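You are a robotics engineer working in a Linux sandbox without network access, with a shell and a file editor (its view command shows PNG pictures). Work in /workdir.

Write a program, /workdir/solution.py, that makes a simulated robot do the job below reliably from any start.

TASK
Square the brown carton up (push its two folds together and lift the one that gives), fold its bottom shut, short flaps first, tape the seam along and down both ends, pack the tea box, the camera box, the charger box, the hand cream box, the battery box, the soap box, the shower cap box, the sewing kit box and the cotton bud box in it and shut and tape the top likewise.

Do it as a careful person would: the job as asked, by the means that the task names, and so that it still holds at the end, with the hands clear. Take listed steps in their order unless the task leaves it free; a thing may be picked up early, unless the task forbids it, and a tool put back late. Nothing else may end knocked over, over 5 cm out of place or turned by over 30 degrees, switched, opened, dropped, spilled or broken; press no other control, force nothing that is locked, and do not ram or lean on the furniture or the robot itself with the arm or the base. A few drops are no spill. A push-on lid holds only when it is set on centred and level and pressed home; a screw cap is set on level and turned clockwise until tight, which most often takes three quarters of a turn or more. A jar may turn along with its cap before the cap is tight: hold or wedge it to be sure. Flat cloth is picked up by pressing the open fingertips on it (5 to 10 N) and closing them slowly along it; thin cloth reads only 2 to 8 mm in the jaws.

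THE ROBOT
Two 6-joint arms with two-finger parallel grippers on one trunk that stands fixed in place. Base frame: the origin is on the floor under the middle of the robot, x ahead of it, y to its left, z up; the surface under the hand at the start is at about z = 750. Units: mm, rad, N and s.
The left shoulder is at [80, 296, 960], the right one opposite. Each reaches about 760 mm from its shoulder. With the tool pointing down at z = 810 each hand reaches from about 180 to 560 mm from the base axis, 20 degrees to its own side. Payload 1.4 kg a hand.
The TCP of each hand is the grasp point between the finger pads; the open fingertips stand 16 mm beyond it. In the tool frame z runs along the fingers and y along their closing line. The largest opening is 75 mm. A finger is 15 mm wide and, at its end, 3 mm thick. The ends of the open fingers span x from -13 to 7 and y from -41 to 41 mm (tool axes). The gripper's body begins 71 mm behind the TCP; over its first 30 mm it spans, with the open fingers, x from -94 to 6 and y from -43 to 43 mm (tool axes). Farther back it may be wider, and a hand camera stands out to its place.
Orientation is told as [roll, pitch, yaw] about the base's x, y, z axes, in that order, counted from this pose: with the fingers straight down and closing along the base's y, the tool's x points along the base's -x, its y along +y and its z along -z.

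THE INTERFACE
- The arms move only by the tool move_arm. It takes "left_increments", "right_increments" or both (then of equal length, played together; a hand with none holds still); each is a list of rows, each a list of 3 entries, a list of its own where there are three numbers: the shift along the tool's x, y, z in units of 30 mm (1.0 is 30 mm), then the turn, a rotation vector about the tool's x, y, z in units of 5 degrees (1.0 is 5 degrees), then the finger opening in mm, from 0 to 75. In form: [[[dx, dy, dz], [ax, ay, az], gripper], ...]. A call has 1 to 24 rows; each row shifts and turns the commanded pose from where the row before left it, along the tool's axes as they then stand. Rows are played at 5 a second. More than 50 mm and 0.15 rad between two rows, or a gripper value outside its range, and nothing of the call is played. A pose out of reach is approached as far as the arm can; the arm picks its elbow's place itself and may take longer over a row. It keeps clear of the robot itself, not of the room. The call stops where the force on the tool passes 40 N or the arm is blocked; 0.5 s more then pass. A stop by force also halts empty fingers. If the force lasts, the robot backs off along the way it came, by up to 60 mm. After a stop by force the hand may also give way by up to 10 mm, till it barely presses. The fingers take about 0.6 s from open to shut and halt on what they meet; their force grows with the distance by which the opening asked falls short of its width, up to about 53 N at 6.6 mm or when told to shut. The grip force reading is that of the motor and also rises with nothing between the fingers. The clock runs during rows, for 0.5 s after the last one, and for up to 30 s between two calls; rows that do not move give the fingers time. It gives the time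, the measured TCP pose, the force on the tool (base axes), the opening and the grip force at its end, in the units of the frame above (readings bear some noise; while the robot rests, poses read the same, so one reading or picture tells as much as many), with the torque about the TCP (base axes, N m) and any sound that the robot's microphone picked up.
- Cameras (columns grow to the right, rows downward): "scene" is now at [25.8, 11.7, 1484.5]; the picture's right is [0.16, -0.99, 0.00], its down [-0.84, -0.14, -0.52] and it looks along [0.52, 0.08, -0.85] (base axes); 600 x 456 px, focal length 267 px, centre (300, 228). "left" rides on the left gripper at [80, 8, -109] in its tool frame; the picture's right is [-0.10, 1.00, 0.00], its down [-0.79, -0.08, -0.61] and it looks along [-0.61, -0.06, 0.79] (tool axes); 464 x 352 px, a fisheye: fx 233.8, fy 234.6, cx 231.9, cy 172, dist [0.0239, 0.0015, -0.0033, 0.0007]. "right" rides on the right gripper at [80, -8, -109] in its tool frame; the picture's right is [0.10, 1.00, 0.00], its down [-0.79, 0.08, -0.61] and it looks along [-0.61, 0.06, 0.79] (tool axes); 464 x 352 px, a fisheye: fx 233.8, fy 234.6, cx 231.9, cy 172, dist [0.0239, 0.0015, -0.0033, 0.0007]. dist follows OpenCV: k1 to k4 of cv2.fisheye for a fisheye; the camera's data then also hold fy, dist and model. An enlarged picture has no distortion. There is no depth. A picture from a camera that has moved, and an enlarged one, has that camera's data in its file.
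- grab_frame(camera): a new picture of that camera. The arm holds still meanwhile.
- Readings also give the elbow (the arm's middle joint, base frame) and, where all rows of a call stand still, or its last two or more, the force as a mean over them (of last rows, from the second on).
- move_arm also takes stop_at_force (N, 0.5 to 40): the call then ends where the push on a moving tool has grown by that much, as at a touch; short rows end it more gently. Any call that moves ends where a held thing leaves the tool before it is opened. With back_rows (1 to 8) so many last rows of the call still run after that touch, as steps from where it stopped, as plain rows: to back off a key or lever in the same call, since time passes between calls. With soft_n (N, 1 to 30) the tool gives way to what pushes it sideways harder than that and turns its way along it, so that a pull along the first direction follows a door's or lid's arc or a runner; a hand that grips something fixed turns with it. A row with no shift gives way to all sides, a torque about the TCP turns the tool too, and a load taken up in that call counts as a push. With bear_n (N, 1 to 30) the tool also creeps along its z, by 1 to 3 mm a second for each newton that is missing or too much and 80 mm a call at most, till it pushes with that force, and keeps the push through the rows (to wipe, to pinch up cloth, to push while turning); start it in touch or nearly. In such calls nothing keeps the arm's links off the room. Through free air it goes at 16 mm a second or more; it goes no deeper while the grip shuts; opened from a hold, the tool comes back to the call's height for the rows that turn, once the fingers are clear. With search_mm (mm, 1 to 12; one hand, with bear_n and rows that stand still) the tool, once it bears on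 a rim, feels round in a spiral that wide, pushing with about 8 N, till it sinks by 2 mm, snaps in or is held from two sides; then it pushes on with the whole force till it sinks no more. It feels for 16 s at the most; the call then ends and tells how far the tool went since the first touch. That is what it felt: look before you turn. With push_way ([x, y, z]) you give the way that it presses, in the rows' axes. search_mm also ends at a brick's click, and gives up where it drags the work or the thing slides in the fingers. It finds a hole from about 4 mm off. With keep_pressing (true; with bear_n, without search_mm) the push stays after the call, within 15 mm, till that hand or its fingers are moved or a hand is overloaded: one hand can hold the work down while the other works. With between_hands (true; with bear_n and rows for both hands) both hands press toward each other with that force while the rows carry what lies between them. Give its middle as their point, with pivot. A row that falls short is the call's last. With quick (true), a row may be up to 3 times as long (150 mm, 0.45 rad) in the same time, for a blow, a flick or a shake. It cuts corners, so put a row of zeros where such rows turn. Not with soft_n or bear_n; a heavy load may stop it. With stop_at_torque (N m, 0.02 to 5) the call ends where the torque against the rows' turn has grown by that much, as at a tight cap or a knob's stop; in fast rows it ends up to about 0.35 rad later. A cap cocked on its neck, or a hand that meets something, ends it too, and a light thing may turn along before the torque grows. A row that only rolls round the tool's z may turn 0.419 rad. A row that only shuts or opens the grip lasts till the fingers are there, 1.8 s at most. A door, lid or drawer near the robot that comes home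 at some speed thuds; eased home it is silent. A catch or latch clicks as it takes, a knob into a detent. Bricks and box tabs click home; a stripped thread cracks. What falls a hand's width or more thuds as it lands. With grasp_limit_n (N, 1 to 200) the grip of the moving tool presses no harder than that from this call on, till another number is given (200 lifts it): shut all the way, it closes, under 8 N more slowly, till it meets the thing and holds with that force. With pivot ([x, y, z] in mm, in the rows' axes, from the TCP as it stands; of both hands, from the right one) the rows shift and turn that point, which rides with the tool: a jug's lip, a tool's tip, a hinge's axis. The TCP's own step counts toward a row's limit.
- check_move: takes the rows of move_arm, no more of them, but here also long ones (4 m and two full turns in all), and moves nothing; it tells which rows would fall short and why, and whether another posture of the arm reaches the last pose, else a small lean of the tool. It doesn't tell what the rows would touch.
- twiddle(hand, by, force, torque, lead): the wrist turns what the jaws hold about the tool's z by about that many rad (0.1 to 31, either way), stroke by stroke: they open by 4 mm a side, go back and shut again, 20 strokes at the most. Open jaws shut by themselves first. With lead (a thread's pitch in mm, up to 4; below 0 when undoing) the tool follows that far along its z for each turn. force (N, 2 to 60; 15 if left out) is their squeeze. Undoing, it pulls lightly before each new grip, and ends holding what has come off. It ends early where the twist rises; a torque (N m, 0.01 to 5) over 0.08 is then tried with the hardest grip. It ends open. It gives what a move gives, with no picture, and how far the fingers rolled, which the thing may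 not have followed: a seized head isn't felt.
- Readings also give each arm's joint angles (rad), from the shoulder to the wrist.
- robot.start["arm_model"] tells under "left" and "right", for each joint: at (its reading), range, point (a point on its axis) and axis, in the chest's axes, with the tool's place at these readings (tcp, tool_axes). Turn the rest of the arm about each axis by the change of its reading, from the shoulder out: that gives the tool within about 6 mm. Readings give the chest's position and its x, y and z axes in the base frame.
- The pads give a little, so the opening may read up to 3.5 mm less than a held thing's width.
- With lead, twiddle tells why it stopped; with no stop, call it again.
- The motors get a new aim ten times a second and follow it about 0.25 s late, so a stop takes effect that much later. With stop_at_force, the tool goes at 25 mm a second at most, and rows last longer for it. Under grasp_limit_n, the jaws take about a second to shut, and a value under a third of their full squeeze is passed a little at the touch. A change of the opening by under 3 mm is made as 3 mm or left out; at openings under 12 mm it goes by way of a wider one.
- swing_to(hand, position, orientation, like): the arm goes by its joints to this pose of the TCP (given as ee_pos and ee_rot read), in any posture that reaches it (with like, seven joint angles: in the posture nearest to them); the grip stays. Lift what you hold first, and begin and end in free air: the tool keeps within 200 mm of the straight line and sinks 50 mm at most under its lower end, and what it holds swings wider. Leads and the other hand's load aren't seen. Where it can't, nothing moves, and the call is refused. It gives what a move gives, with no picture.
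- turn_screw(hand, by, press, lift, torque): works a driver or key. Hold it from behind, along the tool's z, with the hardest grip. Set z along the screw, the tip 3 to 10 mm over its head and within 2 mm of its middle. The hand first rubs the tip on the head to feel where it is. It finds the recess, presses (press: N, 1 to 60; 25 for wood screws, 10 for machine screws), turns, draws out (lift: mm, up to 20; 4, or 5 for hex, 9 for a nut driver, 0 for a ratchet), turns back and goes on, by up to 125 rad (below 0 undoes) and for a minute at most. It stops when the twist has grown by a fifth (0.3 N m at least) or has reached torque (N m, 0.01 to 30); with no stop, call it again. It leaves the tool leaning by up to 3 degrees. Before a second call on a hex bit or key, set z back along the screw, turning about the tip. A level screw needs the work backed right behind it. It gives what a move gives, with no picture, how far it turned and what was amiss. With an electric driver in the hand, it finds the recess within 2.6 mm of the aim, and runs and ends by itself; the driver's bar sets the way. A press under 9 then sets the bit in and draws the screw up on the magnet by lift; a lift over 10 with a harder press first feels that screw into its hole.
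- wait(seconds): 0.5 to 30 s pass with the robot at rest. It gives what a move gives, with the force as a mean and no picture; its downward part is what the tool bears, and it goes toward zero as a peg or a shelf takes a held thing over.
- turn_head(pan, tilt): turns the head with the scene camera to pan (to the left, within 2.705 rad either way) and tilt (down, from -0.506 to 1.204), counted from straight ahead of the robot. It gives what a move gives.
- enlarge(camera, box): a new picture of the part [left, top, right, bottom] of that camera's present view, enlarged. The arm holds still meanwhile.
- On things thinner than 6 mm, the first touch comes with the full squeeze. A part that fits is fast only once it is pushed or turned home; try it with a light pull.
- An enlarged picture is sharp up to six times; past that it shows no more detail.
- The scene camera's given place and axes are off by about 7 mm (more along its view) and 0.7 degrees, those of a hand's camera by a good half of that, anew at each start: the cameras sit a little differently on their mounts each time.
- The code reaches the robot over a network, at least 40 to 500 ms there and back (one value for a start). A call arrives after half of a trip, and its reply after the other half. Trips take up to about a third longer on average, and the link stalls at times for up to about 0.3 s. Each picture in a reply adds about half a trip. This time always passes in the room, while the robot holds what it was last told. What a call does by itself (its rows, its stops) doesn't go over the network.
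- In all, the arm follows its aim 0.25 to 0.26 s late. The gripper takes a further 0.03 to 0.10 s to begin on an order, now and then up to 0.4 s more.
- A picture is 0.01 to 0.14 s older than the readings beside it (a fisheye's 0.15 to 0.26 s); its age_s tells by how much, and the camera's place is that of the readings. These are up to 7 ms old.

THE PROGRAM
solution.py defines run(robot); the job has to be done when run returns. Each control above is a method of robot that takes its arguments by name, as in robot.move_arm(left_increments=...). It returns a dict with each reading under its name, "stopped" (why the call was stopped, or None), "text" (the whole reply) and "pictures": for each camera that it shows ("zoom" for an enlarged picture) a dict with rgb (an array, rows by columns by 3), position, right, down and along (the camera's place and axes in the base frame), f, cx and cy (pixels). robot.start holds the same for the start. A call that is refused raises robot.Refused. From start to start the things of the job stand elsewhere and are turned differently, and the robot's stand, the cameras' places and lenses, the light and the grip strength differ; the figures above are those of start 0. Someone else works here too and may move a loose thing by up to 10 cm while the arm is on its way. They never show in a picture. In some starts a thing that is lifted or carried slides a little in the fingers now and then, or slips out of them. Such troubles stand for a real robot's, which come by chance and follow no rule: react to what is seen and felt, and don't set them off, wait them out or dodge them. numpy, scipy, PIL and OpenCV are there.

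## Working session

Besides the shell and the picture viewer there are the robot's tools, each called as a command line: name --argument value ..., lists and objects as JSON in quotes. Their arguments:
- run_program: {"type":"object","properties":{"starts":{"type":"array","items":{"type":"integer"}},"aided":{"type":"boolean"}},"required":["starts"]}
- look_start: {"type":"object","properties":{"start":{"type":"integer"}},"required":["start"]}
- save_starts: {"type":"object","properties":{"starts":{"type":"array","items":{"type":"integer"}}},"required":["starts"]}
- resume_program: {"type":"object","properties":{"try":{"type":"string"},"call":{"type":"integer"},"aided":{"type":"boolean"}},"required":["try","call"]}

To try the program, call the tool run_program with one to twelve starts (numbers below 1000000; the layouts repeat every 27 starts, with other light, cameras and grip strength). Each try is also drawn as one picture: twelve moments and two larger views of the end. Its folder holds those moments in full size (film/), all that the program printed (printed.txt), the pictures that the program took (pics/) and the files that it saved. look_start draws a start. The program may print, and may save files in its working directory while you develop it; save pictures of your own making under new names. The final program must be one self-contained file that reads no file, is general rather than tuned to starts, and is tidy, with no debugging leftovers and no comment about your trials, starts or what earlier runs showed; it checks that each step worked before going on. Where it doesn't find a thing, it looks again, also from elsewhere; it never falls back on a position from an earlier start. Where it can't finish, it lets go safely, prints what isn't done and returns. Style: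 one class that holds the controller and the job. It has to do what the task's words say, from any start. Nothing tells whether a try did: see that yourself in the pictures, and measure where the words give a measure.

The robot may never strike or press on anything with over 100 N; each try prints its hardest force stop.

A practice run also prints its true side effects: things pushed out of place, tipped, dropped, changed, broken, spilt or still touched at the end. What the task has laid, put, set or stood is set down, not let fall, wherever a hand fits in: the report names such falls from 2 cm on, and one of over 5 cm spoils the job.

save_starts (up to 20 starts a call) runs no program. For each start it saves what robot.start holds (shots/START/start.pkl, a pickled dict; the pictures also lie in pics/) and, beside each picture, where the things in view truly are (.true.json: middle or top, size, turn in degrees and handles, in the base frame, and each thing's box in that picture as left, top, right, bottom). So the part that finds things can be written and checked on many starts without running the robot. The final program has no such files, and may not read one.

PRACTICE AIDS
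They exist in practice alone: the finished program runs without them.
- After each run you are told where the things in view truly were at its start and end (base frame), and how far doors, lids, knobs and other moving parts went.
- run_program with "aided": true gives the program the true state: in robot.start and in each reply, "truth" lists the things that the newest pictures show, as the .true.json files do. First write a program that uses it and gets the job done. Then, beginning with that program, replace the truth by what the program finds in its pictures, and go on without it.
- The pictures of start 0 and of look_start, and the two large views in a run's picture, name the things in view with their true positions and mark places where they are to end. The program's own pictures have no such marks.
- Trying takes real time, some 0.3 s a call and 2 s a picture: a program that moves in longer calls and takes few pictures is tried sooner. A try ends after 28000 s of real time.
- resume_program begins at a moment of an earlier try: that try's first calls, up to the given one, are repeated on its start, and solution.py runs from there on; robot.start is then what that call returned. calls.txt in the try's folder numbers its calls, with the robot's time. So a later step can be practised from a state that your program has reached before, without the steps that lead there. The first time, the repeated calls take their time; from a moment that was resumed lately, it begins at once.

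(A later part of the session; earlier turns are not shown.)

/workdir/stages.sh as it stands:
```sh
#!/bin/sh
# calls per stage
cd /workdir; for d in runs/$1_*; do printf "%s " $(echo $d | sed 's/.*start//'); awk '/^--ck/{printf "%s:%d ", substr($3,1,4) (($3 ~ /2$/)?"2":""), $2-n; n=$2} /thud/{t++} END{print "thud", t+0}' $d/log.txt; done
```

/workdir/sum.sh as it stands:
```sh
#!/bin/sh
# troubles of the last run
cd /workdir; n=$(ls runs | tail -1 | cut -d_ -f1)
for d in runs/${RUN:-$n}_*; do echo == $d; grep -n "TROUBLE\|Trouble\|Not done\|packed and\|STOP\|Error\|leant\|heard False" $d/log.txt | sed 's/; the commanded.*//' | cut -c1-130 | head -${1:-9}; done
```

run_program --starts '[1027,1029,1033,1034,1035,1036,1037,1038,1039,1013,1015,1020]'

```text
start 1027: the program ran to its end; ended at 1548 s after 756 calls; force stops 0; side effects: none; picture: runs/151_start1027/film.png
truly, at the start (base frame, mm): tea box middle [409.0, 318.0, 773.0], turned -147.0 degrees; brown carton inside top [425.0, -60.0, 838.0], turned -90.0 degrees; camera box middle [517.0, 304.0, 772.0], turned 94.0 degrees; charger box middle [616.0, 211.0, 767.0], turned -134.0 degrees; hand cream box middle [540.0, 130.0, 768.0], turned -87.0 degrees; battery box middle [711.0, -104.0, 764.0], turned -3.0 degrees; soap box middle [449.0, 214.0, 762.0], turned 11.0 degrees; shower cap box middle [713.0, 95.0, 762.0], turned -14.0 degrees; sewing kit box middle [340.0, 221.0, 760.0], turned 140.0 degrees; cotton bud box middle [660.0, -239.0, 761.0], turned 65.0 degrees; brown carton front bottom flap middle [376.0, -60.0, 752.0], turned to 0.0 degrees (shut 90.0, open 0.0); brown carton back bottom flap middle [376.0, -230.0, 762.0], turned to 0.0 degrees (shut 90.0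, open 0.0); brown carton left bottom flap middle [380.0, -25.0, 759.0], turned to 0.0 degrees (shut 90.0, open 0.0); brown carton back wall middle [470.0, -230.0, 762.0], turned to 178.0 degrees (shut 90.0, open 0.0); brown carton left wall middle [470.0, -25.0, 759.0], turned to 2.0 degrees (shut 90.0, open 0.0); brown carton front top flap middle [564.0, -60.0, 752.0], turned to 0.0 degrees (shut 90.0, open 0.0)
truly, at the end (base frame, mm): brown carton middle [520.0, -89.0, 802.0], turned -56.0 degrees; brown carton back top flap middle [416.0, -167.0, 853.0], turned to 90.0 degrees (shut 90.0, open 0.0); brown carton back wall middle [380.0, -191.0, 802.0], turned to 92.2 degrees (shut 90.0, open 0.0); brown carton right top flap middle [493.0, -206.0, 849.0], turned to 90.0 degrees (shut 90.0, open 0.0); brown carton right wall middle [518.0, -241.0, 802.0], turned to 87.8 degrees (shut 90.0, open 0.0); brown carton left top flap middle [408.0, -74.0, 849.0], turned to 90.0 degrees (shut 90.0, open 0.0); brown carton front top flap middle [485.0, -113.0, 853.0], turned to 90.3 degrees (shut 90.0, open 0.0); blue tape gun middle [493.0, -462.0, 779.0], turned 2.0 degrees; brown carton left wall middle [382.0, -39.0, 802.0], turned to 87.8 degrees (shut 90.0, open 0.0)
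truly, parts that move: brown carton front bottom flap turns from 90 (shut) to 0 (open) degrees: 0 at the start, -1.5 to 90.3 on the way, 90.1 at the end; brown carton back bottom flap turns from 90 (shut) to 0 (open) degrees: 0 at the start, 0 to 90.3 on the way, 90 at the end; brown carton left bottom flap turns from 90 (shut) to 0 (open) degrees: 0 at the start, -2.4 to 107.5 on the way, 89.7 at the end; brown carton back wall turns from 90 (shut) to 0 (open) degrees: 178 at the start, 58 to 178 on the way, 92.2 at the end; brown carton left wall turns from 90 (shut) to 0 (open) degrees: 2 at the start, 2 to 95.4 on the way, 87.8 at the end; brown carton front top flap turns from 90 (shut) to 0 (open) degrees: 0 at the start, -0.6 to 90.3 on the way, 90.3 at the end; brown carton back top flap turns from 90 (shut) to 0 (open) degrees: 0 at the start, -8.6 to 90 on the way, 90 at the end; brown carton left top flap turns from 90 (shut) to 0 (open) degrees: 0 at the start, -40.6 to 101.3 on the way, 90 at the end

start 1029: the program ran to its end; ended at 1317 s after 724 calls; force stops 0; side effects: none; picture: runs/151_start1029/film.png
truly, at the start (base frame, mm): tea box middle [506.0, 286.0, 773.0], turned -179.0 degrees; brown carton inside top [412.0, -115.0, 838.0], turned -102.0 degrees; camera box middle [460.0, 153.0, 772.0], turned 124.0 degrees; charger box middle [417.0, 258.0, 767.0], turned 179.0 degrees; hand cream box middle [543.0, 70.0, 768.0], turned -103.0 degrees; battery box middle [681.0, -39.0, 764.0], turned -83.0 degrees; soap box middle [344.0, 119.0, 762.0], turned -110.0 degrees; shower cap box middle [693.0, 107.0, 762.0], turned -89.0 degrees; sewing kit box middle [451.0, 62.0, 760.0], turned -100.0 degrees; cotton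 bud box middle [677.0, -156.0, 761.0], turned -143.0 degrees; brown carton front bottom flap middle [364.0, -104.0, 752.0], turned to 0.0 degrees (shut 90.0, open 0.0); brown carton left bottom flap middle [375.0, -71.0, 759.0], turned to 0.0 degrees (shut 90.0, open 0.0); brown carton back bottom flap middle [329.0, -271.0, 762.0], turned to 0.0 degrees (shut 90.0, open 0.0); brown carton left wall middle [463.0, -89.0, 759.0], turned to 2.0 degrees (shut 90.0, open 0.0); brown carton back wall middle [421.0, -290.0, 762.0], turned to 178.0 degrees (shut 90.0, open 0.0); brown carton front top flap middle [548.0, -143.0, 752.0], turned to 0.0 degrees (shut 90.0, open 0.0)
truly, at the end (base frame, mm): brown carton middle [529.0, -98.0, 802.0], turned -57.0 degrees; brown carton back top flap middle [423.0, -174.0, 853.0], turned to 90.2 degrees (shut 90.0, open 0.0); brown carton back wall middle [387.0, -198.0, 802.0], turned to 92.1 degrees (shut 90.0, open 0.0); brown carton right top flap middle [500.0, -215.0, 849.0], turned to 90.0 degrees (shut 90.0, open 0.0); brown carton right wall middle [524.0, -250.0, 802.0], turned to 87.9 degrees (shut 90.0, open 0.0); brown carton left top flap middle [416.0, -81.0, 849.0], turned to 90.0 degrees (shut 90.0, open 0.0); brown carton front top flap middle [492.0, -122.0, 853.0], turned to 90.3 degrees (shut 90.0, open 0.0); brown carton left wall middle [391.0, -46.0, 802.0], turned to 87.9 degrees (shut 90.0, open 0.0); blue tape gun middle [524.0, -487.0, 779.0], turned -17.0 degrees
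truly, parts that move: brown carton front bottom flap turns from 90 (shut) to 0 (open) degrees: 0 at the start, -1.5 to 90.3 on the way, 90 at the end; brown carton left bottom flap turns from 90 (shut) to 0 (open) degrees: 0 at the start, -2.4 to 101.1 on the way, 89.7 at the end; brown carton back bottom flap turns from 90 (shut) to 0 (open) degrees: 0 at the start, -0.1 to 90.3 on the way, 90 at the end; brown carton left wall turns from 90 (shut) to 0 (open) degrees: 2 at the start, 2 to 120.2 on the way, 87.9 at the end; brown carton back wall turns from 90 (shut) to 0 (open) degrees: 178 at the start, 59.8 to 178 on the way, 92.1 at the end; brown carton front top flap turns from 90 (shut) to 0 (open) degrees: 0 at the start, -1 to 90.3 on the way, 90.3 at the end; brown carton left top flap turns from 90 (shut) to 0 (open) degrees: 0 at the start, -39.7 to 100.1 on the way, 90 at the end; brown carton back top flap turns from 90 (shut) to 0 (open) degrees: 0 at the start, -8.4 to 90.3 on the way, 90.2 at the end

start 1033: the program ran to its end; ended at 1366 s after 740 calls; force stops 0; side effects: none; picture: runs/151_start1033/film.png
truly, at the start (base frame, mm): brown carton middle [377.0, 15.0, 752.0], turned -93.0 degrees; tea box middle [345.0, 465.0, 773.0], turned 89.0 degrees; brown carton inside top [332.0, 18.0, 838.0], turned -93.0 degrees; camera box middle [368.0, 332.0, 772.0], turned 51.0 degrees; charger box middle [317.0, 197.0, 767.0], turned 23.0 degrees; hand cream box middle [516.0, 265.0, 768.0], turned -16.0 degrees; battery box middle [578.0, 1.0, 764.0], turned 157.0 degrees; soap box middle [460.0, 199.0, 762.0], turned -177.0 degrees; shower cap box middle [604.0, -104.0, 762.0], turned -87.0 degrees; sewing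 kit box middle [513.0, 354.0, 760.0], turned -74.0 degrees; cotton bud box middle [579.0, 162.0, 761.0], turned 39.0 degrees; brown carton front bottom flap middle [283.0, 20.0, 752.0], turned to 0.0 degrees (shut 90.0, open 0.0); brown carton left bottom flap middle [289.0, 55.0, 759.0], turned to 0.0 degrees (shut 90.0, open 0.0); brown carton back bottom flap middle [273.0, -149.0, 762.0], turned to 0.0 degrees (shut 90.0, open 0.0); brown carton left wall middle [379.0, 50.0, 759.0], turned to 2.0 degrees (shut 90.0, open 0.0); brown carton back wall middle [367.0, -154.0, 762.0], turned to 178.0 degrees (shut 90.0, open 0.0)
truly, at the end (base frame, mm): brown carton middle [546.0, -119.0, 802.0], turned -59.0 degrees; brown carton back top flap middle [437.0, -190.0, 853.0], turned to 90.2 degrees (shut 90.0, open 0.0); brown carton back wall middle [400.0, -213.0, 802.0], turned to 92.0 degrees (shut 90.0, open 0.0); brown carton right top flap middle [512.0, -234.0, 849.0], turned to 90.0 degrees (shut 90.0, open 0.0); blue tape gun middle [477.0, -360.0, 779.0], turned -19.0 degrees; brown carton left top flap middle [434.0, -97.0, 849.0], turned to 90.0 degrees (shut 90.0, open 0.0); brown carton right wall middle [535.0, -270.0, 802.0], turned to 88.0 degrees (shut 90.0, open 0.0); brown carton front top flap middle [509.0, -141.0, 853.0], turned to 90.3 degrees (shut 90.0, open 0.0); brown carton left wall middle [411.0, -61.0, 802.0], turned to 88.0 degrees (shut 90.0, open 0.0)
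truly, parts that move: brown carton front bottom flap turns from 90 (shut) to 0 (open) degrees: 0 at the start, -1.5 to 90.3 on the way, 90 at the end; brown carton left bottom flap turns from 90 (shut) to 0 (open) degrees: 0 at the start, -3.4 to 103.2 on the way, 89.7 at the end; brown carton back bottom flap turns from 90 (shut) to 0 (open) degrees: 0 at the start, 0 to 90.3 on the way, 90 at the end; brown carton left wall turns from 90 (shut) to 0 (open) degrees: 2 at the start, 2 to 123.1 on the way, 88 at the end; brown carton back wall turns from 90 (shut) to 0 (open) degrees: 178 at the start, 56.9 to 178 on the way, 92 at the end; brown carton back top flap turns from 90 (shut) to 0 (open) degrees: 0 at the start, -9.4 to 90.3 on the way, 90.2 at the end; brown carton left top flap turns from 90 (shut) to 0 (open) degrees: 0 at the start, -40.2 to 101.1 on the way, 90 at the end; brown carton front top flap turns from 90 (shut) to 0 (open) degrees: 0 at the start, -0.1 to 90.3 on the way, 90.3 at the end

start 1034: the program ran to its end; ended at 1276 s after 754 calls; force stops 0; side effects: none; picture: runs/151_start1034/film.png
truly, at the start (base frame, mm): tea box middle [383.0, 261.0, 773.0], turned 163.0 degrees; brown carton inside top [398.0, -67.0, 838.0], turned -101.0 degrees; camera box middle [599.0, 287.0, 772.0], turned -130.0 degrees; charger box middle [672.0, 69.0, 767.0], turned 14.0 degrees; hand cream box middle [494.0, 118.0, 768.0], turned 50.0 degrees; battery box middle [703.0, -87.0, 764.0], turned -22.0 degrees; soap box middle [487.0, 230.0, 762.0], turned -118.0 degrees; shower cap box middle [592.0, 174.0, 762.0], turned 123.0 degrees; sewing kit box middle [700.0, 171.0, 760.0], turned 160.0 degrees; brown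 carton front bottom flap middle [350.0, -58.0, 752.0], turned to 0.0 degrees (shut 90.0, open 0.0); brown carton left bottom flap middle [360.0, -24.0, 759.0], turned to 0.0 degrees (shut 90.0, open 0.0); brown carton back bottom flap middle [319.0, -225.0, 762.0], turned to 0.0 degrees (shut 90.0, open 0.0); brown carton left wall middle [448.0, -40.0, 759.0], turned to 2.0 degrees (shut 90.0, open 0.0); brown carton back wall middle [411.0, -242.0, 762.0], turned to 178.0 degrees (shut 90.0, open 0.0); brown carton left top flap middle [537.0, -57.0, 759.0], turned to 0.0 degrees (shut 90.0, open 0.0); brown carton front top flap middle [534.0, -92.0, 752.0], turned to 0.0 degrees (shut 90.0, open 0.0)
truly, at the end (base frame, mm): brown carton middle [541.0, -117.0, 802.0], turned -63.0 degrees; brown carton back top flap middle [427.0, -181.0, 853.0], turned to 90.2 degrees (shut 90.0, open 0.0); brown carton back wall middle [388.0, -201.0, 802.0], turned to 91.5 degrees (shut 90.0, open 0.0); brown carton right top flap middle [500.0, -230.0, 849.0], turned to 90.0 degrees (shut 90.0, open 0.0); brown carton right wall middle [520.0, -267.0, 802.0], turned to 88.5 degrees (shut 90.0, open 0.0); brown carton left top flap middle [429.0, -89.0, 849.0], turned to 90.0 degrees (shut 90.0, open 0.0); brown carton front top flap middle [502.0, -137.0, 853.0], turned to 90.3 degrees (shut 90.0, open 0.0); brown carton left wall middle [408.0, -51.0, 802.0], turned to 88.5 degrees (shut 90.0, open 0.0)
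truly, parts that move: brown carton front bottom flap turns from 90 (shut) to 0 (open) degrees: 0 at the start, -1.5 to 90.2 on the way, 90 at the end; brown carton left bottom flap turns from 90 (shut) to 0 (open) degrees: 0 at the start, -2.5 to 110.3 on the way, 89.7 at the end; brown carton back bottom flap turns from 90 (shut) to 0 (open) degrees: 0 at the start, -1.5 to 90.3 on the way, 90 at the end; brown carton left wall turns from 90 (shut) to 0 (open) degrees: 2 at the start, 2 to 120 on the way, 88.5 at the end; brown carton back wall turns from 90 (shut) to 0 (open) degrees: 178 at the start, 60 to 178 on the way, 91.5 at the end; brown carton left top flap turns from 90 (shut) to 0 (open) degrees: 0 at the start, -38 to 101.3 on the way, 90 at the end; brown carton front top flap turns from 90 (shut) to 0 (open) degrees: 0 at the start, -0.6 to 90.3 on the way, 90.3 at the end; brown carton back top flap turns from 90 (shut) to 0 (open) degrees: 0 at the start, -10.8 to 90.3 on the way, 90.2 at the end

start 1035: the program ran to its end; ended at 1397 s after 831 calls; force stops 0; side effects: none; picture: runs/151_start1035/film.png
truly, at the start (base frame, mm): brown carton middle [420.0, -10.0, 752.0], turned -90.0 degrees; tea box middle [588.0, 198.0, 773.0], turned -50.0 degrees; brown carton inside top [375.0, -10.0, 838.0], turned -90.0 degrees; camera box middle [323.0, 307.0, 772.0], turned -158.0 degrees; charger box middle [486.0, 357.0, 767.0], turned -8.0 degrees; hand cream box middle [483.0, 153.0, 768.0], turned -87.0 degrees; battery box middle [618.0, 22.0, 764.0], turned -6.0 degrees; soap box middle [413.0, 247.0, 762.0], turned -106.0 degrees; shower cap box middle [615.0, 120.0, 762.0], turned 176.0 degrees; sewing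 kit box middle [577.0, 310.0, 760.0], turned -114.0 degrees; cotton bud box middle [613.0, -201.0, 761.0], turned -121.0 degrees; brown carton back bottom flap middle [326.0, -180.0, 762.0], turned to 0.0 degrees (shut 90.0, open 0.0); brown carton front bottom flap middle [326.0, -10.0, 752.0], turned to 0.0 degrees (shut 90.0, open 0.0); brown carton back wall middle [420.0, -180.0, 762.0], turned to 178.0 degrees (shut 90.0, open 0.0); brown carton left bottom flap middle [330.0, 25.0, 759.0], turned to 0.0 degrees (shut 90.0, open 0.0); brown carton left wall middle [420.0, 25.0, 759.0], turned to 2.0 degrees (shut 90.0, open 0.0)
truly, at the end (base frame, mm): brown carton middle [535.0, -108.0, 802.0], turned -58.0 degrees; brown carton back top flap middle [427.0, -182.0, 853.0], turned to 89.7 degrees (shut 90.0, open 0.0); brown carton back wall middle [391.0, -205.0, 802.0], turned to 92.1 degrees (shut 90.0, open 0.0); brown carton right top flap middle [503.0, -224.0, 849.0], turned to 90.0 degrees (shut 90.0, open 0.0); blue tape gun middle [450.0, -411.0, 779.0], turned 3.0 degrees; brown carton left top flap middle [422.0, -89.0, 849.0], turned to 90.0 degrees (shut 90.0, open 0.0); brown carton right wall middle [527.0, -260.0, 802.0], turned to 87.9 degrees (shut 90.0, open 0.0); brown carton front top flap middle [498.0, -131.0, 853.0], turned to 90.3 degrees (shut 90.0, open 0.0); brown carton left wall middle [398.0, -53.0, 802.0], turned to 87.9 degrees (shut 90.0, open 0.0)
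truly, parts that move: brown carton back bottom flap turns from 90 (shut) to 0 (open) degrees: 0 at the start, -0.1 to 90.3 on the way, 90 at the end; brown carton front bottom flap turns from 90 (shut) to 0 (open) degrees: 0 at the start, -1.5 to 89.9 on the way, 89.9 at the end; brown carton back wall turns from 90 (shut) to 0 (open) degrees: 178 at the start, 57.1 to 178 on the way, 92.1 at the end; brown carton left bottom flap turns from 90 (shut) to 0 (open) degrees: 0 at the start, -2.6 to 102.8 on the way, 89.7 at the end; brown carton left wall turns from 90 (shut) to 0 (open) degrees: 2 at the start, 2 to 94.7 on the way, 87.9 at the end; brown carton back top flap turns from 90 (shut) to 0 (open) degrees: 0 at the start, -7.6 to 89.8 on the way, 89.7 at the end; brown carton left top flap turns from 90 (shut) to 0 (open) degrees: 0 at the start, -39.7 to 101.1 on the way, 90 at the end; brown carton front top flap turns from 90 (shut) to 0 (open) degrees: 0 at the start, -1.3 to 90.3 on the way, 90.3 at the end

start 1036: the program ran to its end; ended at 1506 s after 954 calls; force stops 0; side effects: post gun on the floor; picture: runs/151_start1036/film.png
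truly, at the start (base frame, mm): tea box middle [403.0, 135.0, 773.0], turned 112.0 degrees; brown carton inside top [482.0, -99.0, 838.0], turned -107.0 degrees; camera box middle [529.0, 211.0, 772.0], turned -148.0 degrees; charger box middle [496.0, 83.0, 767.0], turned -84.0 degrees; hand cream box middle [636.0, 192.0, 768.0], turned 23.0 degrees; battery box middle [759.0, -95.0, 764.0], turned -129.0 degrees; soap box middle [411.0, 292.0, 762.0], turned 92.0 degrees; shower cap box middle [617.0, 82.0, 762.0], turned 98.0 degrees; sewing kit box middle [697.0, 114.0, 760.0], turned -166.0 degrees; cotton bud box middle [735.0, -188.0, 761.0], turned 53.0 degrees; brown carton back bottom flap middle [386.0, -247.0, 762.0], turned to 0.0 degrees (shut 90.0, open 0.0); brown carton front bottom flap middle [434.0, -84.0, 752.0], turned to 0.0 degrees (shut 90.0, open 0.0); brown carton left bottom flap middle [448.0, -52.0, 759.0], turned to 0.0 degrees (shut 90.0, open 0.0); brown carton back wall middle [476.0, -274.0, 762.0], turned to 178.0 degrees (shut 90.0, open 0.0); brown carton left wall middle [534.0, -78.0, 759.0], turned to 2.0 degrees (shut 90.0, open 0.0); brown carton back top flap middle [566.0, -301.0, 762.0], turned to 0.0 degrees (shut 90.0, open 0.0)
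truly, at the end (base frame, mm): brown carton middle [527.0, -117.0, 802.0], turned -60.0 degrees; camera box middle [497.0, -164.0, 779.0], turned -59.0 degrees; shower cap box middle [501.0, -165.0, 813.0], turned -55.0 degrees; cotton bud box middle [430.0, -197.0, 820.0], turned 123.0 degrees; brown carton back top flap middle [410.0, -192.0, 879.0], turned to 53.0 degrees (shut 90.0, open 0.0); brown carton back wall middle [380.0, -209.0, 802.0], turned to 92.2 degrees (shut 90.0, open 0.0); brown carton right top flap middle [491.0, -232.0, 850.0], turned to 88.9 degrees (shut 90.0, open 0.0); brown carton front top flap middle [497.0, -134.0, 879.0], turned to 52.9 degrees (shut 90.0, open 0.0); brown carton right wall middle [514.0, -269.0, 802.0], turned to 87.8 degrees (shut 90.0, open 0.0); brown carton left top flap middle [415.0, -94.0, 850.0], turned to 88.9 degrees (shut 90.0, open 0.0); brown carton left wall middle [393.0, -57.0, 802.0], turned to 87.8 degrees (shut 90.0, open 0.0)
truly, parts that move: brown carton back bottom flap turns from 90 (shut) to 0 (open) degrees: 0 at the start, -0.5 to 90.3 on the way, 90 at the end; brown carton front bottom flap turns from 90 (shut) to 0 (open) degrees: 0 at the start, -1.5 to 89.9 on the way, 89.9 at the end; brown carton left bottom flap turns from 90 (shut) to 0 (open) degrees: 0 at the start, -2.3 to 103.8 on the way, 89.7 at the end; brown carton back wall turns from 90 (shut) to 0 (open) degrees: 178 at the start, 60.2 to 178 on the way, 92.2 at the end; brown carton left wall turns from 90 (shut) to 0 (open) degrees: 2 at the start, 2 to 119.8 on the way, 87.8 at the end; brown carton back top flap turns from 90 (shut) to 0 (open) degrees: 0 at the start, -8.9 to 90.3 on the way, 53 at the end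; brown carton right bottom flap turns from 90 (shut) to 0 (open) degrees: -0 at the start, -0 to 90 on the way, 89.7 at the end; brown carton left top flap turns from 90 (shut) to 0 (open) degrees: 0 at the start, -39.3 to 101.1 on the way, 88.9 at the end

start 1037: the program ran to its end; ended at 1751 s after 907 calls; force stops 0; side effects: none; picture: runs/151_start1037/film.png
truly, at the start (base frame, mm): tea box middle [294.0, 290.0, 773.0], turned -95.0 degrees; brown carton inside top [366.0, -74.0, 838.0], turned -86.0 degrees; camera box middle [530.0, 272.0, 772.0], turned -121.0 degrees; charger box middle [417.0, 328.0, 767.0], turned -171.0 degrees; hand cream box middle [410.0, 152.0, 768.0], turned -94.0 degrees; battery box middle [641.0, -91.0, 764.0], turned 34.0 degrees; soap box middle [292.0, 92.0, 762.0], turned -94.0 degrees; shower cap box middle [646.0, 127.0, 762.0], turned -14.0 degrees; sewing kit box middle [595.0, 21.0, 760.0], turned -11.0 degrees; cotton bud box middle [624.0, -186.0, 761.0], turned -172.0 degrees; brown carton left bottom flap middle [318.0, -42.0, 759.0], turned to 0.0 degrees (shut 90.0, open 0.0); brown carton front bottom flap middle [317.0, -77.0, 752.0], turned to 0.0 degrees (shut 90.0, open 0.0); brown carton left wall middle [408.0, -35.0, 759.0], turned to 2.0 degrees (shut 90.0, open 0.0); brown carton back bottom flap middle [329.0, -247.0, 762.0], turned to 0.0 degrees (shut 90.0, open 0.0); brown carton back wall middle [423.0, -240.0, 762.0], turned to 178.0 degrees (shut 90.0, open 0.0); brown carton left top flap middle [497.0, -29.0, 759.0], turned to 0.0 degrees (shut 90.0, open 0.0)
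truly, at the end (base frame, mm): brown carton middle [553.0, -122.0, 802.0], turned -61.0 degrees; brown carton back top flap middle [442.0, -190.0, 853.0], turned to 90.0 degrees (shut 90.0, open 0.0); brown carton back wall middle [404.0, -211.0, 802.0], turned to 91.8 degrees (shut 90.0, open 0.0); brown carton right top flap middle [516.0, -236.0, 849.0], turned to 90.0 degrees (shut 90.0, open 0.0); brown carton right wall middle [538.0, -273.0, 802.0], turned to 88.2 degrees (shut 90.0, open 0.0); brown carton left top flap middle [441.0, -98.0, 849.0], turned to 90.0 degrees (shut 90.0, open 0.0); brown carton front top flap middle [516.0, -143.0, 853.0], turned to 90.3 degrees (shut 90.0, open 0.0); brown carton left wall middle [419.0, -61.0, 802.0], turned to 88.2 degrees (shut 90.0, open 0.0); blue tape gun middle [561.0, -480.0, 779.0], turned -8.0 degrees
truly, parts that move: brown carton left bottom flap turns from 90 (shut) to 0 (open) degrees: 0 at the start, -3.3 to 103.9 on the way, 89.7 at the end; brown carton front bottom flap turns from 90 (shut) to 0 (open) degrees: 0 at the start, -1.5 to 90.3 on the way, 90 at the end; brown carton left wall turns from 90 (shut) to 0 (open) degrees: 2 at the start, 2 to 89.9 on the way, 88.2 at the end; brown carton back bottom flap turns from 90 (shut) to 0 (open) degrees: 0 at the start, -1.5 to 90.3 on the way, 90 at the end; brown carton back wall turns from 90 (shut) to 0 (open) degrees: 178 at the start, 57.1 to 178 on the way, 91.8 at the end; brown carton left top flap turns from 90 (shut) to 0 (open) degrees: 0 at the start, -40 to 101.1 on the way, 90 at the end; brown carton back top flap turns from 90 (shut) to 0 (open) degrees: 0 at the start, -9.3 to 90.1 on the way, 90 at the end; brown carton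 front top flap turns from 90 (shut) to 0 (open) degrees: 0 at the start, -1.5 to 90.3 on the way, 90.3 at the end

start 1038: the program ran to its end; ended at 1307 s after 765 calls; force stops 0; side effects: none; picture: runs/151_start1038/film.png
truly, at the start (base frame, mm): tea box middle [466.0, 114.0, 773.0], turned 67.0 degrees; brown carton inside top [345.0, -134.0, 838.0], turned -95.0 degrees; camera box middle [637.0, 215.0, 772.0], turned 79.0 degrees; charger box middle [560.0, 106.0, 767.0], turned -64.0 degrees; hand cream box middle [633.0, 0.0, 768.0], turned 171.0 degrees; battery box middle [612.0, -67.0, 764.0], turned -8.0 degrees; soap box middle [328.0, 126.0, 762.0], turned -68.0 degrees; shower cap box middle [566.0, -294.0, 762.0], turned 160.0 degrees; sewing kit box middle [314.0, 276.0, 760.0], turned -55.0 degrees; cotton bud box middle [630.0, -161.0, 761.0], turned 120.0 degrees; brown carton left bottom flap middle [303.0, -95.0, 759.0], turned to 0.0 degrees (shut 90.0, open 0.0); brown carton front bottom flap middle [296.0, -130.0, 752.0], turned to 0.0 degrees (shut 90.0, open 0.0); brown carton left wall middle [392.0, -103.0, 759.0], turned to 2.0 degrees (shut 90.0, open 0.0); brown carton back bottom flap middle [281.0, -299.0, 762.0], turned to 0.0 degrees (shut 90.0, open 0.0); brown carton back wall middle [375.0, -307.0, 762.0], turned to 178.0 degrees (shut 90.0, open 0.0); brown carton left top flap middle [482.0, -111.0, 759.0], turned to 0.0 degrees (shut 90.0, open 0.0)
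truly, at the end (base frame, mm): brown carton middle [533.0, -103.0, 802.0], turned -61.0 degrees; brown carton back top flap middle [422.0, -172.0, 853.0], turned to 89.9 degrees (shut 90.0, open 0.0); brown carton back wall middle [385.0, -193.0, 802.0], turned to 92.3 degrees (shut 90.0, open 0.0); brown carton right top flap middle [496.0, -217.0, 849.0], turned to 90.0 degrees (shut 90.0, open 0.0); brown carton right wall middle [518.0, -254.0, 802.0], turned to 87.7 degrees (shut 90.0, open 0.0); brown carton front top flap middle [495.0, -124.0, 853.0], turned to 90.3 degrees (shut 90.0, open 0.0); brown carton left top flap middle [422.0, -79.0, 849.0], turned to 90.0 degrees (shut 90.0, open 0.0); brown carton left wall middle [399.0, -42.0, 802.0], turned to 87.7 degrees (shut 90.0, open 0.0); blue tape gun middle [527.0, -535.0, 779.0], turned -15.0 degrees
truly, parts that move: brown carton left bottom flap turns from 90 (shut) to 0 (open) degrees: 0 at the start, -1.9 to 106 on the way, 89.7 at the end; brown carton front bottom flap turns from 90 (shut) to 0 (open) degrees: 0 at the start, -1.5 to 90 on the way, 90 at the end; brown carton left wall turns from 90 (shut) to 0 (open) degrees: 2 at the start, 2 to 119.6 on the way, 87.7 at the end; brown carton back bottom flap turns from 90 (shut) to 0 (open) degrees: 0 at the start, -0.9 to 90.3 on the way, 90 at the end; brown carton back wall turns from 90 (shut) to 0 (open) degrees: 178 at the start, 60.4 to 178 on the way, 92.3 at the end; brown carton left top flap turns from 90 (shut) to 0 (open) degrees: 0 at the start, -40.1 to 101.3 on the way, 90 at the end; brown carton back top flap turns from 90 (shut) to 0 (open) degrees: 0 at the start, -9.2 to 89.9 on the way, 89.9 at the end; brown carton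 front top flap turns from 90 (shut) to 0 (open) degrees: 0 at the start, -0.4 to 90.3 on the way, 90.3 at the end

start 1039: the program ran to its end; ended at 1429 s after 847 calls; force stops 0; side effects: battery box was let fall 4 cm into its place; picture: runs/151_start1039/film.png
truly, at the start (base frame, mm): brown carton middle [466.0, -101.0, 752.0], turned -86.0 degrees; tea box middle [410.0, 145.0, 773.0], turned 170.0 degrees; brown carton inside top [422.0, -104.0, 838.0], turned -86.0 degrees; camera box middle [523.0, 260.0, 772.0], turned 47.0 degrees; charger box middle [503.0, 86.0, 767.0], turned -92.0 degrees; hand cream box middle [716.0, -38.0, 768.0], turned -68.0 degrees; battery box middle [712.0, -209.0, 764.0], turned 175.0 degrees; soap box middle [703.0, 85.0, 762.0], turned 47.0 degrees; shower cap box middle [744.0, 204.0, 762.0], turned 67.0 degrees; sewing kit box middle [611.0, 91.0, 760.0], turned -8.0 degrees; cotton bud box middle [692.0, -333.0, 761.0], turned -129.0 degrees; brown carton back bottom flap middle [384.0, -277.0, 762.0], turned to 0.0 degrees (shut 90.0, open 0.0); brown carton front bottom flap middle [372.0, -107.0, 752.0], turned to 0.0 degrees (shut 90.0, open 0.0); brown carton left bottom flap middle [374.0, -72.0, 759.0], turned to 0.0 degrees (shut 90.0, open 0.0); brown carton back wall middle [477.0, -270.0, 762.0], turned to 178.0 degrees (shut 90.0, open 0.0); brown carton left wall middle [464.0, -66.0, 759.0], turned to 2.0 degrees (shut 90.0, open 0.0)
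truly, at the end (base frame, mm): brown carton middle [544.0, -125.0, 802.0], turned -58.0 degrees; brown carton back top flap middle [435.0, -198.0, 853.0], turned to 89.9 degrees (shut 90.0, open 0.0); brown carton back wall middle [399.0, -221.0, 802.0], turned to 91.6 degrees (shut 90.0, open 0.0); brown carton right top flap middle [512.0, -240.0, 849.0], turned to 90.0 degrees (shut 90.0, open 0.0); brown carton left top flap middle [430.0, -106.0, 849.0], turned to 90.0 degrees (shut 90.0, open 0.0); brown carton front top flap middle [507.0, -148.0, 853.0], turned to 90.3 degrees (shut 90.0, open 0.0); brown carton right wall middle [536.0, -276.0, 802.0], turned to 88.4 degrees (shut 90.0, open 0.0); brown carton left wall middle [406.0, -70.0, 802.0], turned to 88.4 degrees (shut 90.0, open 0.0); blue tape gun middle [579.0, -532.0, 779.0], turned -21.0 degrees
truly, parts that move: brown carton back bottom flap turns from 90 (shut) to 0 (open) degrees: 0 at the start, -1.1 to 90.3 on the way, 90 at the end; brown carton front bottom flap turns from 90 (shut) to 0 (open) degrees: 0 at the start, -1.5 to 90.2 on the way, 90 at the end; brown carton left bottom flap turns from 90 (shut) to 0 (open) degrees: 0 at the start, -2.2 to 107 on the way, 89.7 at the end; brown carton back wall turns from 90 (shut) to 0 (open) degrees: 178 at the start, 58.3 to 178 on the way, 91.6 at the end; brown carton left wall turns from 90 (shut) to 0 (open) degrees: 2 at the start, 2 to 121.7 on the way, 88.4 at the end; brown carton back top flap turns from 90 (shut) to 0 (open) degrees: 0 at the start, -9 to 90 on the way, 89.9 at the end; brown carton left top flap turns from 90 (shut) to 0 (open) degrees: 0 at the start, -50.1 to 106.2 on the way, 90 at the end; brown carton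 front top flap turns from 90 (shut) to 0 (open) degrees: 0 at the start, -1.4 to 90.3 on the way, 90.3 at the end

start 1013: the program ran to its end; ended at 1512 s after 716 calls; force stops 0; side effects: none; picture: runs/151_start1013/film.png
truly, at the start (base frame, mm): tea box middle [363.0, 315.0, 773.0], turned 84.0 degrees; brown carton inside top [370.0, 12.0, 838.0], turned -100.0 degrees; camera box middle [443.0, 364.0, 772.0], turned 76.0 degrees; charger box middle [278.0, 334.0, 767.0], turned 1.0 degrees; hand cream box middle [618.0, 69.0, 768.0], turned -91.0 degrees; battery box middle [572.0, 181.0, 764.0], turned 122.0 degrees; soap box middle [355.0, 195.0, 762.0], turned -134.0 degrees; shower cap box middle [615.0, -88.0, 762.0], turned -18.0 degrees; sewing kit box middle [501.0, 261.0, 760.0], turned 177.0 degrees; cotton bud box middle [607.0, -196.0, 761.0], turned -65.0 degrees; brown carton back bottom flap middle [292.0, -147.0, 762.0], turned to 0.0 degrees (shut 90.0, open 0.0); brown carton back wall middle [385.0, -163.0, 762.0], turned to 178.0 degrees (shut 90.0, open 0.0); brown carton front bottom flap middle [321.0, 20.0, 752.0], turned to 0.0 degrees (shut 90.0, open 0.0); brown carton left bottom flap middle [331.0, 54.0, 759.0], turned to 0.0 degrees (shut 90.0, open 0.0); brown carton left wall middle [420.0, 39.0, 759.0], turned to 2.0 degrees (shut 90.0, open 0.0); brown carton back top flap middle [477.0, -179.0, 762.0], turned to 0.0 degrees (shut 90.0, open 0.0)
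truly, at the end (base frame, mm): brown carton middle [515.0, -100.0, 802.0], turned -58.0 degrees; brown carton back top flap middle [407.0, -174.0, 853.0], turned to 89.8 degrees (shut 90.0, open 0.0); brown carton back wall middle [370.0, -197.0, 802.0], turned to 92.2 degrees (shut 90.0, open 0.0); brown carton right top flap middle [482.0, -216.0, 849.0], turned to 90.0 degrees (shut 90.0, open 0.0); brown carton right wall middle [506.0, -252.0, 802.0], turned to 87.8 degrees (shut 90.0, open 0.0); brown carton front top flap middle [478.0, -123.0, 853.0], turned to 90.3 degrees (shut 90.0, open 0.0); brown carton left top flap middle [402.0, -81.0, 849.0], turned to 90.0 degrees (shut 90.0, open 0.0); blue tape gun middle [486.0, -395.0, 779.0], turned 22.0 degrees; brown carton left wall middle [378.0, -45.0, 802.0], turned to 87.8 degrees (shut 90.0, open 0.0)
truly, parts that move: brown carton back bottom flap turns from 90 (shut) to 0 (open) degrees: 0 at the start, -0.2 to 90.3 on the way, 90 at the end; brown carton back wall turns from 90 (shut) to 0 (open) degrees: 178 at the start, 56.3 to 178 on the way, 92.2 at the end; brown carton front bottom flap turns from 90 (shut) to 0 (open) degrees: 0 at the start, -1.5 to 90 on the way, 90 at the end; brown carton left bottom flap turns from 90 (shut) to 0 (open) degrees: 0 at the start, -2.9 to 107.6 on the way, 89.7 at the end; brown carton left wall turns from 90 (shut) to 0 (open) degrees: 2 at the start, 2 to 123.7 on the way, 87.8 at the end; brown carton back top flap turns from 90 (shut) to 0 (open) degrees: 0 at the start, -9.4 to 89.8 on the way, 89.8 at the end; brown carton left top flap turns from 90 (shut) to 0 (open) degrees: 0 at the start, -42.8 to 101.2 on the way, 90 at the end; brown carton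 front top flap turns from 90 (shut) to 0 (open) degrees: 0 at the start, -0.9 to 90.3 on the way, 90.3 at the end

start 1015: the program ran to its end; ended at 1451 s after 739 calls; force stops 0; side effects: none; picture: runs/151_start1015/film.png
truly, at the start (base frame, mm): tea box middle [373.0, 373.0, 773.0], turned -89.0 degrees; brown carton inside top [425.0, -10.0, 838.0], turned -90.0 degrees; camera box middle [375.0, 250.0, 772.0], turned -80.0 degrees; charger box middle [551.0, 303.0, 767.0], turned -11.0 degrees; hand cream box middle [717.0, 136.0, 768.0], turned -120.0 degrees; battery box middle [652.0, -204.0, 764.0], turned 109.0 degrees; soap box middle [382.0, 156.0, 762.0], turned -43.0 degrees; shower cap box middle [687.0, 2.0, 762.0], turned -43.0 degrees; sewing kit box middle [645.0, 179.0, 760.0], turned 84.0 degrees; cotton bud box middle [667.0, -90.0, 761.0], turned 59.0 degrees; brown carton front bottom flap middle [376.0, -10.0, 752.0], turned to 0.0 degrees (shut 90.0, open 0.0); brown carton left bottom flap middle [380.0, 25.0, 759.0], turned to 0.0 degrees (shut 90.0, open 0.0); brown carton back bottom flap middle [376.0, -180.0, 762.0], turned to 0.0 degrees (shut 90.0, open 0.0); brown carton left wall middle [470.0, 25.0, 759.0], turned to 2.0 degrees (shut 90.0, open 0.0); brown carton back wall middle [470.0, -180.0, 762.0], turned to 178.0 degrees (shut 90.0, open 0.0); brown carton left top flap middle [560.0, 25.0, 759.0], turned to 0.0 degrees (shut 90.0, open 0.0)
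truly, at the end (base frame, mm): brown carton middle [532.0, -118.0, 802.0], turned -62.0 degrees; brown carton back top flap middle [419.0, -185.0, 853.0], turned to 89.7 degrees (shut 90.0, open 0.0); brown carton back wall middle [381.0, -205.0, 802.0], turned to 91.9 degrees (shut 90.0, open 0.0); brown carton right top flap middle [492.0, -232.0, 849.0], turned to 90.0 degrees (shut 90.0, open 0.0); brown carton right wall middle [514.0, -269.0, 802.0], turned to 88.1 degrees (shut 90.0, open 0.0); brown carton front top flap middle [493.0, -139.0, 853.0], turned to 90.2 degrees (shut 90.0, open 0.0); brown carton left top flap middle [420.0, -92.0, 849.0], turned to 90.0 degrees (shut 90.0, open 0.0); blue tape gun middle [493.0, -399.0, 779.0], turned 1.0 degrees; brown carton left wall middle [399.0, -54.0, 802.0], turned to 88.1 degrees (shut 90.0, open 0.0)
truly, parts that move: brown carton front bottom flap turns from 90 (shut) to 0 (open) degrees: 0 at the start, -1.5 to 89.9 on the way, 89.8 at the end; brown carton left bottom flap turns from 90 (shut) to 0 (open) degrees: 0 at the start, -4.1 to 107.6 on the way, 89.7 at the end; brown carton back bottom flap turns from 90 (shut) to 0 (open) degrees: 0 at the start, -1.6 to 90.3 on the way, 90 at the end; brown carton left wall turns from 90 (shut) to 0 (open) degrees: 2 at the start, 2 to 122.1 on the way, 88.1 at the end; brown carton back wall turns from 90 (shut) to 0 (open) degrees: 178 at the start, 57.9 to 178 on the way, 91.9 at the end; brown carton left top flap turns from 90 (shut) to 0 (open) degrees: 0 at the start, -40.3 to 101.3 on the way, 90 at the end; brown carton back top flap turns from 90 (shut) to 0 (open) degrees: 0 at the start, -8.9 to 89.7 on the way, 89.7 at the end; brown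 carton front top flap turns from 90 (shut) to 0 (open) degrees: 0 at the start, -1.5 to 90.3 on the way, 90.2 at the end

start 1020: the program ran to its end; ended at 1390 s after 805 calls; force stops 0; side effects: none; picture: runs/151_start1020/film.png
truly, at the start (base frame, mm): brown carton middle [417.0, -58.0, 752.0], turned -82.0 degrees; tea box middle [387.0, 151.0, 773.0], turned 46.0 degrees; brown carton inside top [373.0, -64.0, 838.0], turned -82.0 degrees; camera box middle [353.0, 411.0, 772.0], turned -119.0 degrees; charger box middle [663.0, 209.0, 767.0], turned 72.0 degrees; hand cream box middle [324.0, 261.0, 768.0], turned -111.0 degrees; battery box middle [640.0, 33.0, 764.0], turned -81.0 degrees; soap box middle [537.0, 130.0, 762.0], turned -5.0 degrees; shower cap box middle [645.0, 117.0, 762.0], turned -38.0 degrees; sewing kit box middle [527.0, 242.0, 760.0], turned 43.0 degrees; cotton bud box middle [629.0, -46.0, 761.0], turned -16.0 degrees; brown carton left bottom flap middle [323.0, -36.0, 759.0], turned to 0.0 degrees (shut 90.0, open 0.0); brown carton front bottom flap middle [325.0, -72.0, 752.0], turned to 0.0 degrees (shut 90.0, open 0.0); brown carton left wall middle [412.0, -23.0, 759.0], turned to 2.0 degrees (shut 90.0, open 0.0); brown carton back bottom flap middle [349.0, -240.0, 762.0], turned to 0.0 degrees (shut 90.0, open 0.0); brown carton back wall middle [442.0, -226.0, 762.0], turned to 178.0 degrees (shut 90.0, open 0.0)
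truly, at the end (base frame, mm): brown carton middle [549.0, -118.0, 802.0], turned -59.0 degrees; brown carton back top flap middle [440.0, -190.0, 853.0], turned to 90.0 degrees (shut 90.0, open 0.0); brown carton back wall middle [403.0, -212.0, 802.0], turned to 91.9 degrees (shut 90.0, open 0.0); brown carton right top flap middle [515.0, -233.0, 849.0], turned to 90.0 degrees (shut 90.0, open 0.0); blue tape gun middle [469.0, -448.0, 779.0], turned 20.0 degrees; brown carton left top flap middle [436.0, -97.0, 849.0], turned to 90.0 degrees (shut 90.0, open 0.0); brown carton right wall middle [539.0, -269.0, 802.0], turned to 88.1 degrees (shut 90.0, open 0.0); brown carton front top flap middle [512.0, -140.0, 853.0], turned to 90.3 degrees (shut 90.0, open 0.0); brown carton left wall middle [413.0, -61.0, 802.0], turned to 88.1 degrees (shut 90.0, open 0.0)
truly, parts that move: brown carton left bottom flap turns from 90 (shut) to 0 (open) degrees: 0 at the start, -2.3 to 99 on the way, 89.7 at the end; brown carton front bottom flap turns from 90 (shut) to 0 (open) degrees: 0 at the start, -1.5 to 89.9 on the way, 89.8 at the end; brown carton left wall turns from 90 (shut) to 0 (open) degrees: 2 at the start, 2 to 121 on the way, 88.1 at the end; brown carton back bottom flap turns from 90 (shut) to 0 (open) degrees: 0 at the start, -1.5 to 90.3 on the way, 90 at the end; brown carton back wall turns from 90 (shut) to 0 (open) degrees: 178 at the start, 59 to 178 on the way, 91.9 at the end; brown carton back top flap turns from 90 (shut) to 0 (open) degrees: 0 at the start, -8 to 90.3 on the way, 90 at the end; brown carton left top flap turns from 90 (shut) to 0 (open) degrees: 0 at the start, -40.4 to 100.4 on the way, 90 at the end; brown carton front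 top flap turns from 90 (shut) to 0 (open) degrees: 0 at the start, -1.2 to 90.3 on the way, 90.3 at the end
```

```bash
cd /workdir; cp -r src tmp/src_151; ./stages.sh 151 | cut -c1-200; RUN=151 ./sum.sh 2>&1 | cut -c1-200 | head -60
```

```text
1013 stoc:27 gun:15 clea:157 lyin:23 stan:10 crea:16 shor:11 long:26 tape:46 upri:27 spla:5 pack:223 move:13 crea2:15 shor2:11 long2:26 tape2:46 thud 0
1015 stoc:27 gun:15 clea:145 lyin:22 stan:10 crea:16 shor:11 long:26 tape:50 upri:28 spla:5 pack:246 move:13 crea2:17 shor2:11 long2:26 tape2:51 thud 0
1020 stoc:28 gun:15 clea:103 lyin:26 stan:10 crea:18 shor:11 long:26 tape:50 upri:30 spla:5 pack:256 move:16 crea2:16 shor2:12 long2:26 long2:70 gun22:17 tape2:48 thud 0
1027 stoc:27 gun:15 clea:136 lyin:22 stan:12 crea:18 shor:11 long:26 tape:50 upri:46 spla:5 pack:250 move:15 crea2:15 shor2:11 long2:29 tape2:46 thud 0
1029 stoc:27 gun:15 clea:157 lyin:31 stan:12 crea:17 shor:12 long:26 tape:47 upri:27 spla:5 pack:211 move:14 crea2:15 shor2:11 long2:26 tape2:51 thud 0
1033 stoc:27 gun:15 clea:94 lyin:47 stan:12 crea:16 shor:12 long:26 tape:48 upri:28 spla:5 pack:198 move:17 crea2:16 shor2:11 long2:26 long2:73 tape2:50 thud 0
1034 stoc:27 gun:20 clea:143 lyin:24 stan:10 crea:16 shor:11 long:26 tape:48 upri:28 spla:5 pack:259 move:14 crea2:16 shor2:11 long2:26 tape2:50 thud 0
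1035 stoc:27 gun:17 clea:95 lyin:25 stan:10 crea:17 shor:11 long:26 tape:50 upri:27 spla:5 pack:385 move:14 crea2:15 shor2:11 long2:30 tape2:47 thud 0
1036 stoc:27 gun:18 clea:173 lyin:22 stan:10 crea:16 shor:11 long:26 tape:51 upri:27 spla:5 pack:274 move:14 crea2:18 shor2:11 long2:26 gun22:29 long2:37 long2:26 long2:24 thud 1
1037 stoc:27 gun:18 clea:126 lyin:23 stan:12 crea:18 shor:11 long:26 long:73 long:66 gun:20 tape:49 upri:29 spla:5 pack:265 move:15 crea2:18 shor2:11 long2:26 tape2:49 thud 0
1038 stoc:27 gun:16 clea:159 lyin:26 stan:10 crea:18 shor:12 long:26 tape:49 upri:28 spla:5 pack:250 move:15 crea2:18 shor2:11 long2:26 tape2:48 thud 0
1039 stoc:27 gun:15 clea:226 lyin:22 stan:12 crea:17 shor:11 long:26 tape:46 upri:27 spla:5 pack:270 move:15 crea2:15 shor2:12 long2:30 tape2:51 thud 0
== runs/151_start1013
132:The carton is packed and taped.
== runs/151_start1015
138:The carton is packed and taped.
== runs/151_start1020
134:703 tape heard False covered 1.00
135:TROUBLE 703 <lambda>:2197 close:1704 tape:1665
136:Trouble: the tape does not cover the seam and both ends
160:The carton is packed and taped.
== runs/151_start1027
137:The carton is packed and taped.
== runs/151_start1029
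135:The carton is packed and taped.
== runs/151_start1033
124:651 tape heard False covered 1.00
125:TROUBLE 651 <lambda>:2197 close:1704 tape:1665
126:Trouble: the tape does not cover the seam and both ends
147:The carton is packed and taped.
== runs/151_start1034
143:The carton is packed and taped.
== runs/151_start1035
17:STOP 117 stopped in row 2 (left hand): the held thing left the tool
78:TROUBLE 419 pack:2147 put_in:2125
79:Trouble: the hand cream box does not go down in the carton
89:TROUBLE 471 pack:2147 put_in:2125
90:Trouble: the hand cream box does not go down in the carton
112:TROUBLE 588 pack:2147 put_in:2125
113:Trouble: the soap box does not go down in the carton
161:The carton is packed and taped.
== runs/151_start1036
136:STOP 738 stopped in row 12 (right hand): the held thing left the tool
143:STOP 766 stopped in row 15 (right hand): the held thing left the tool
150:TROUBLE 781 <lambda>:2197 close:1704 tape:1655 take_gun:1534 see_gun:1115
151:Trouble: cannot find the tape gun
161:TROUBLE 807 <lambda>:2197 close:1704 tape:1655 take_gun:1534 see_gun:1115
162:Trouble: cannot find the tape gun
172:TROUBLE 833 <lambda>:2197 close:1704 tape:1655 take_gun:1534 see_gun:1115
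173:Trouble: cannot find the tape gun
183:TROUBLE 857 <lambda>:2197 close:1704 tape:1655 take_gun:1534 see_gun:1115
== runs/151_start1037
44:TEXT 239 the right forearm leant on something, up to 4 N
65:317 tape heard False covered 0.81
66:TROUBLE 317 <lambda>:2194 close:1704 tape:1665
67:Trouble: the tape does not cover the seam and both ends
86:386 tape heard False covered 1.00
87:TROUBLE 386 <lambda>:2194 close:1704 tape:1665
88:Trouble: the tape does not cover the seam and both ends
154:TROUBLE 721 pack:2146 pick:1960 move:663 leg:701
155:Trouble: the left hand cannot reach [571. 441. 823.]
== runs/151_start1038
137:The carton is packed and taped.
== runs/151_start1039
153:The carton is packed and taped.
```

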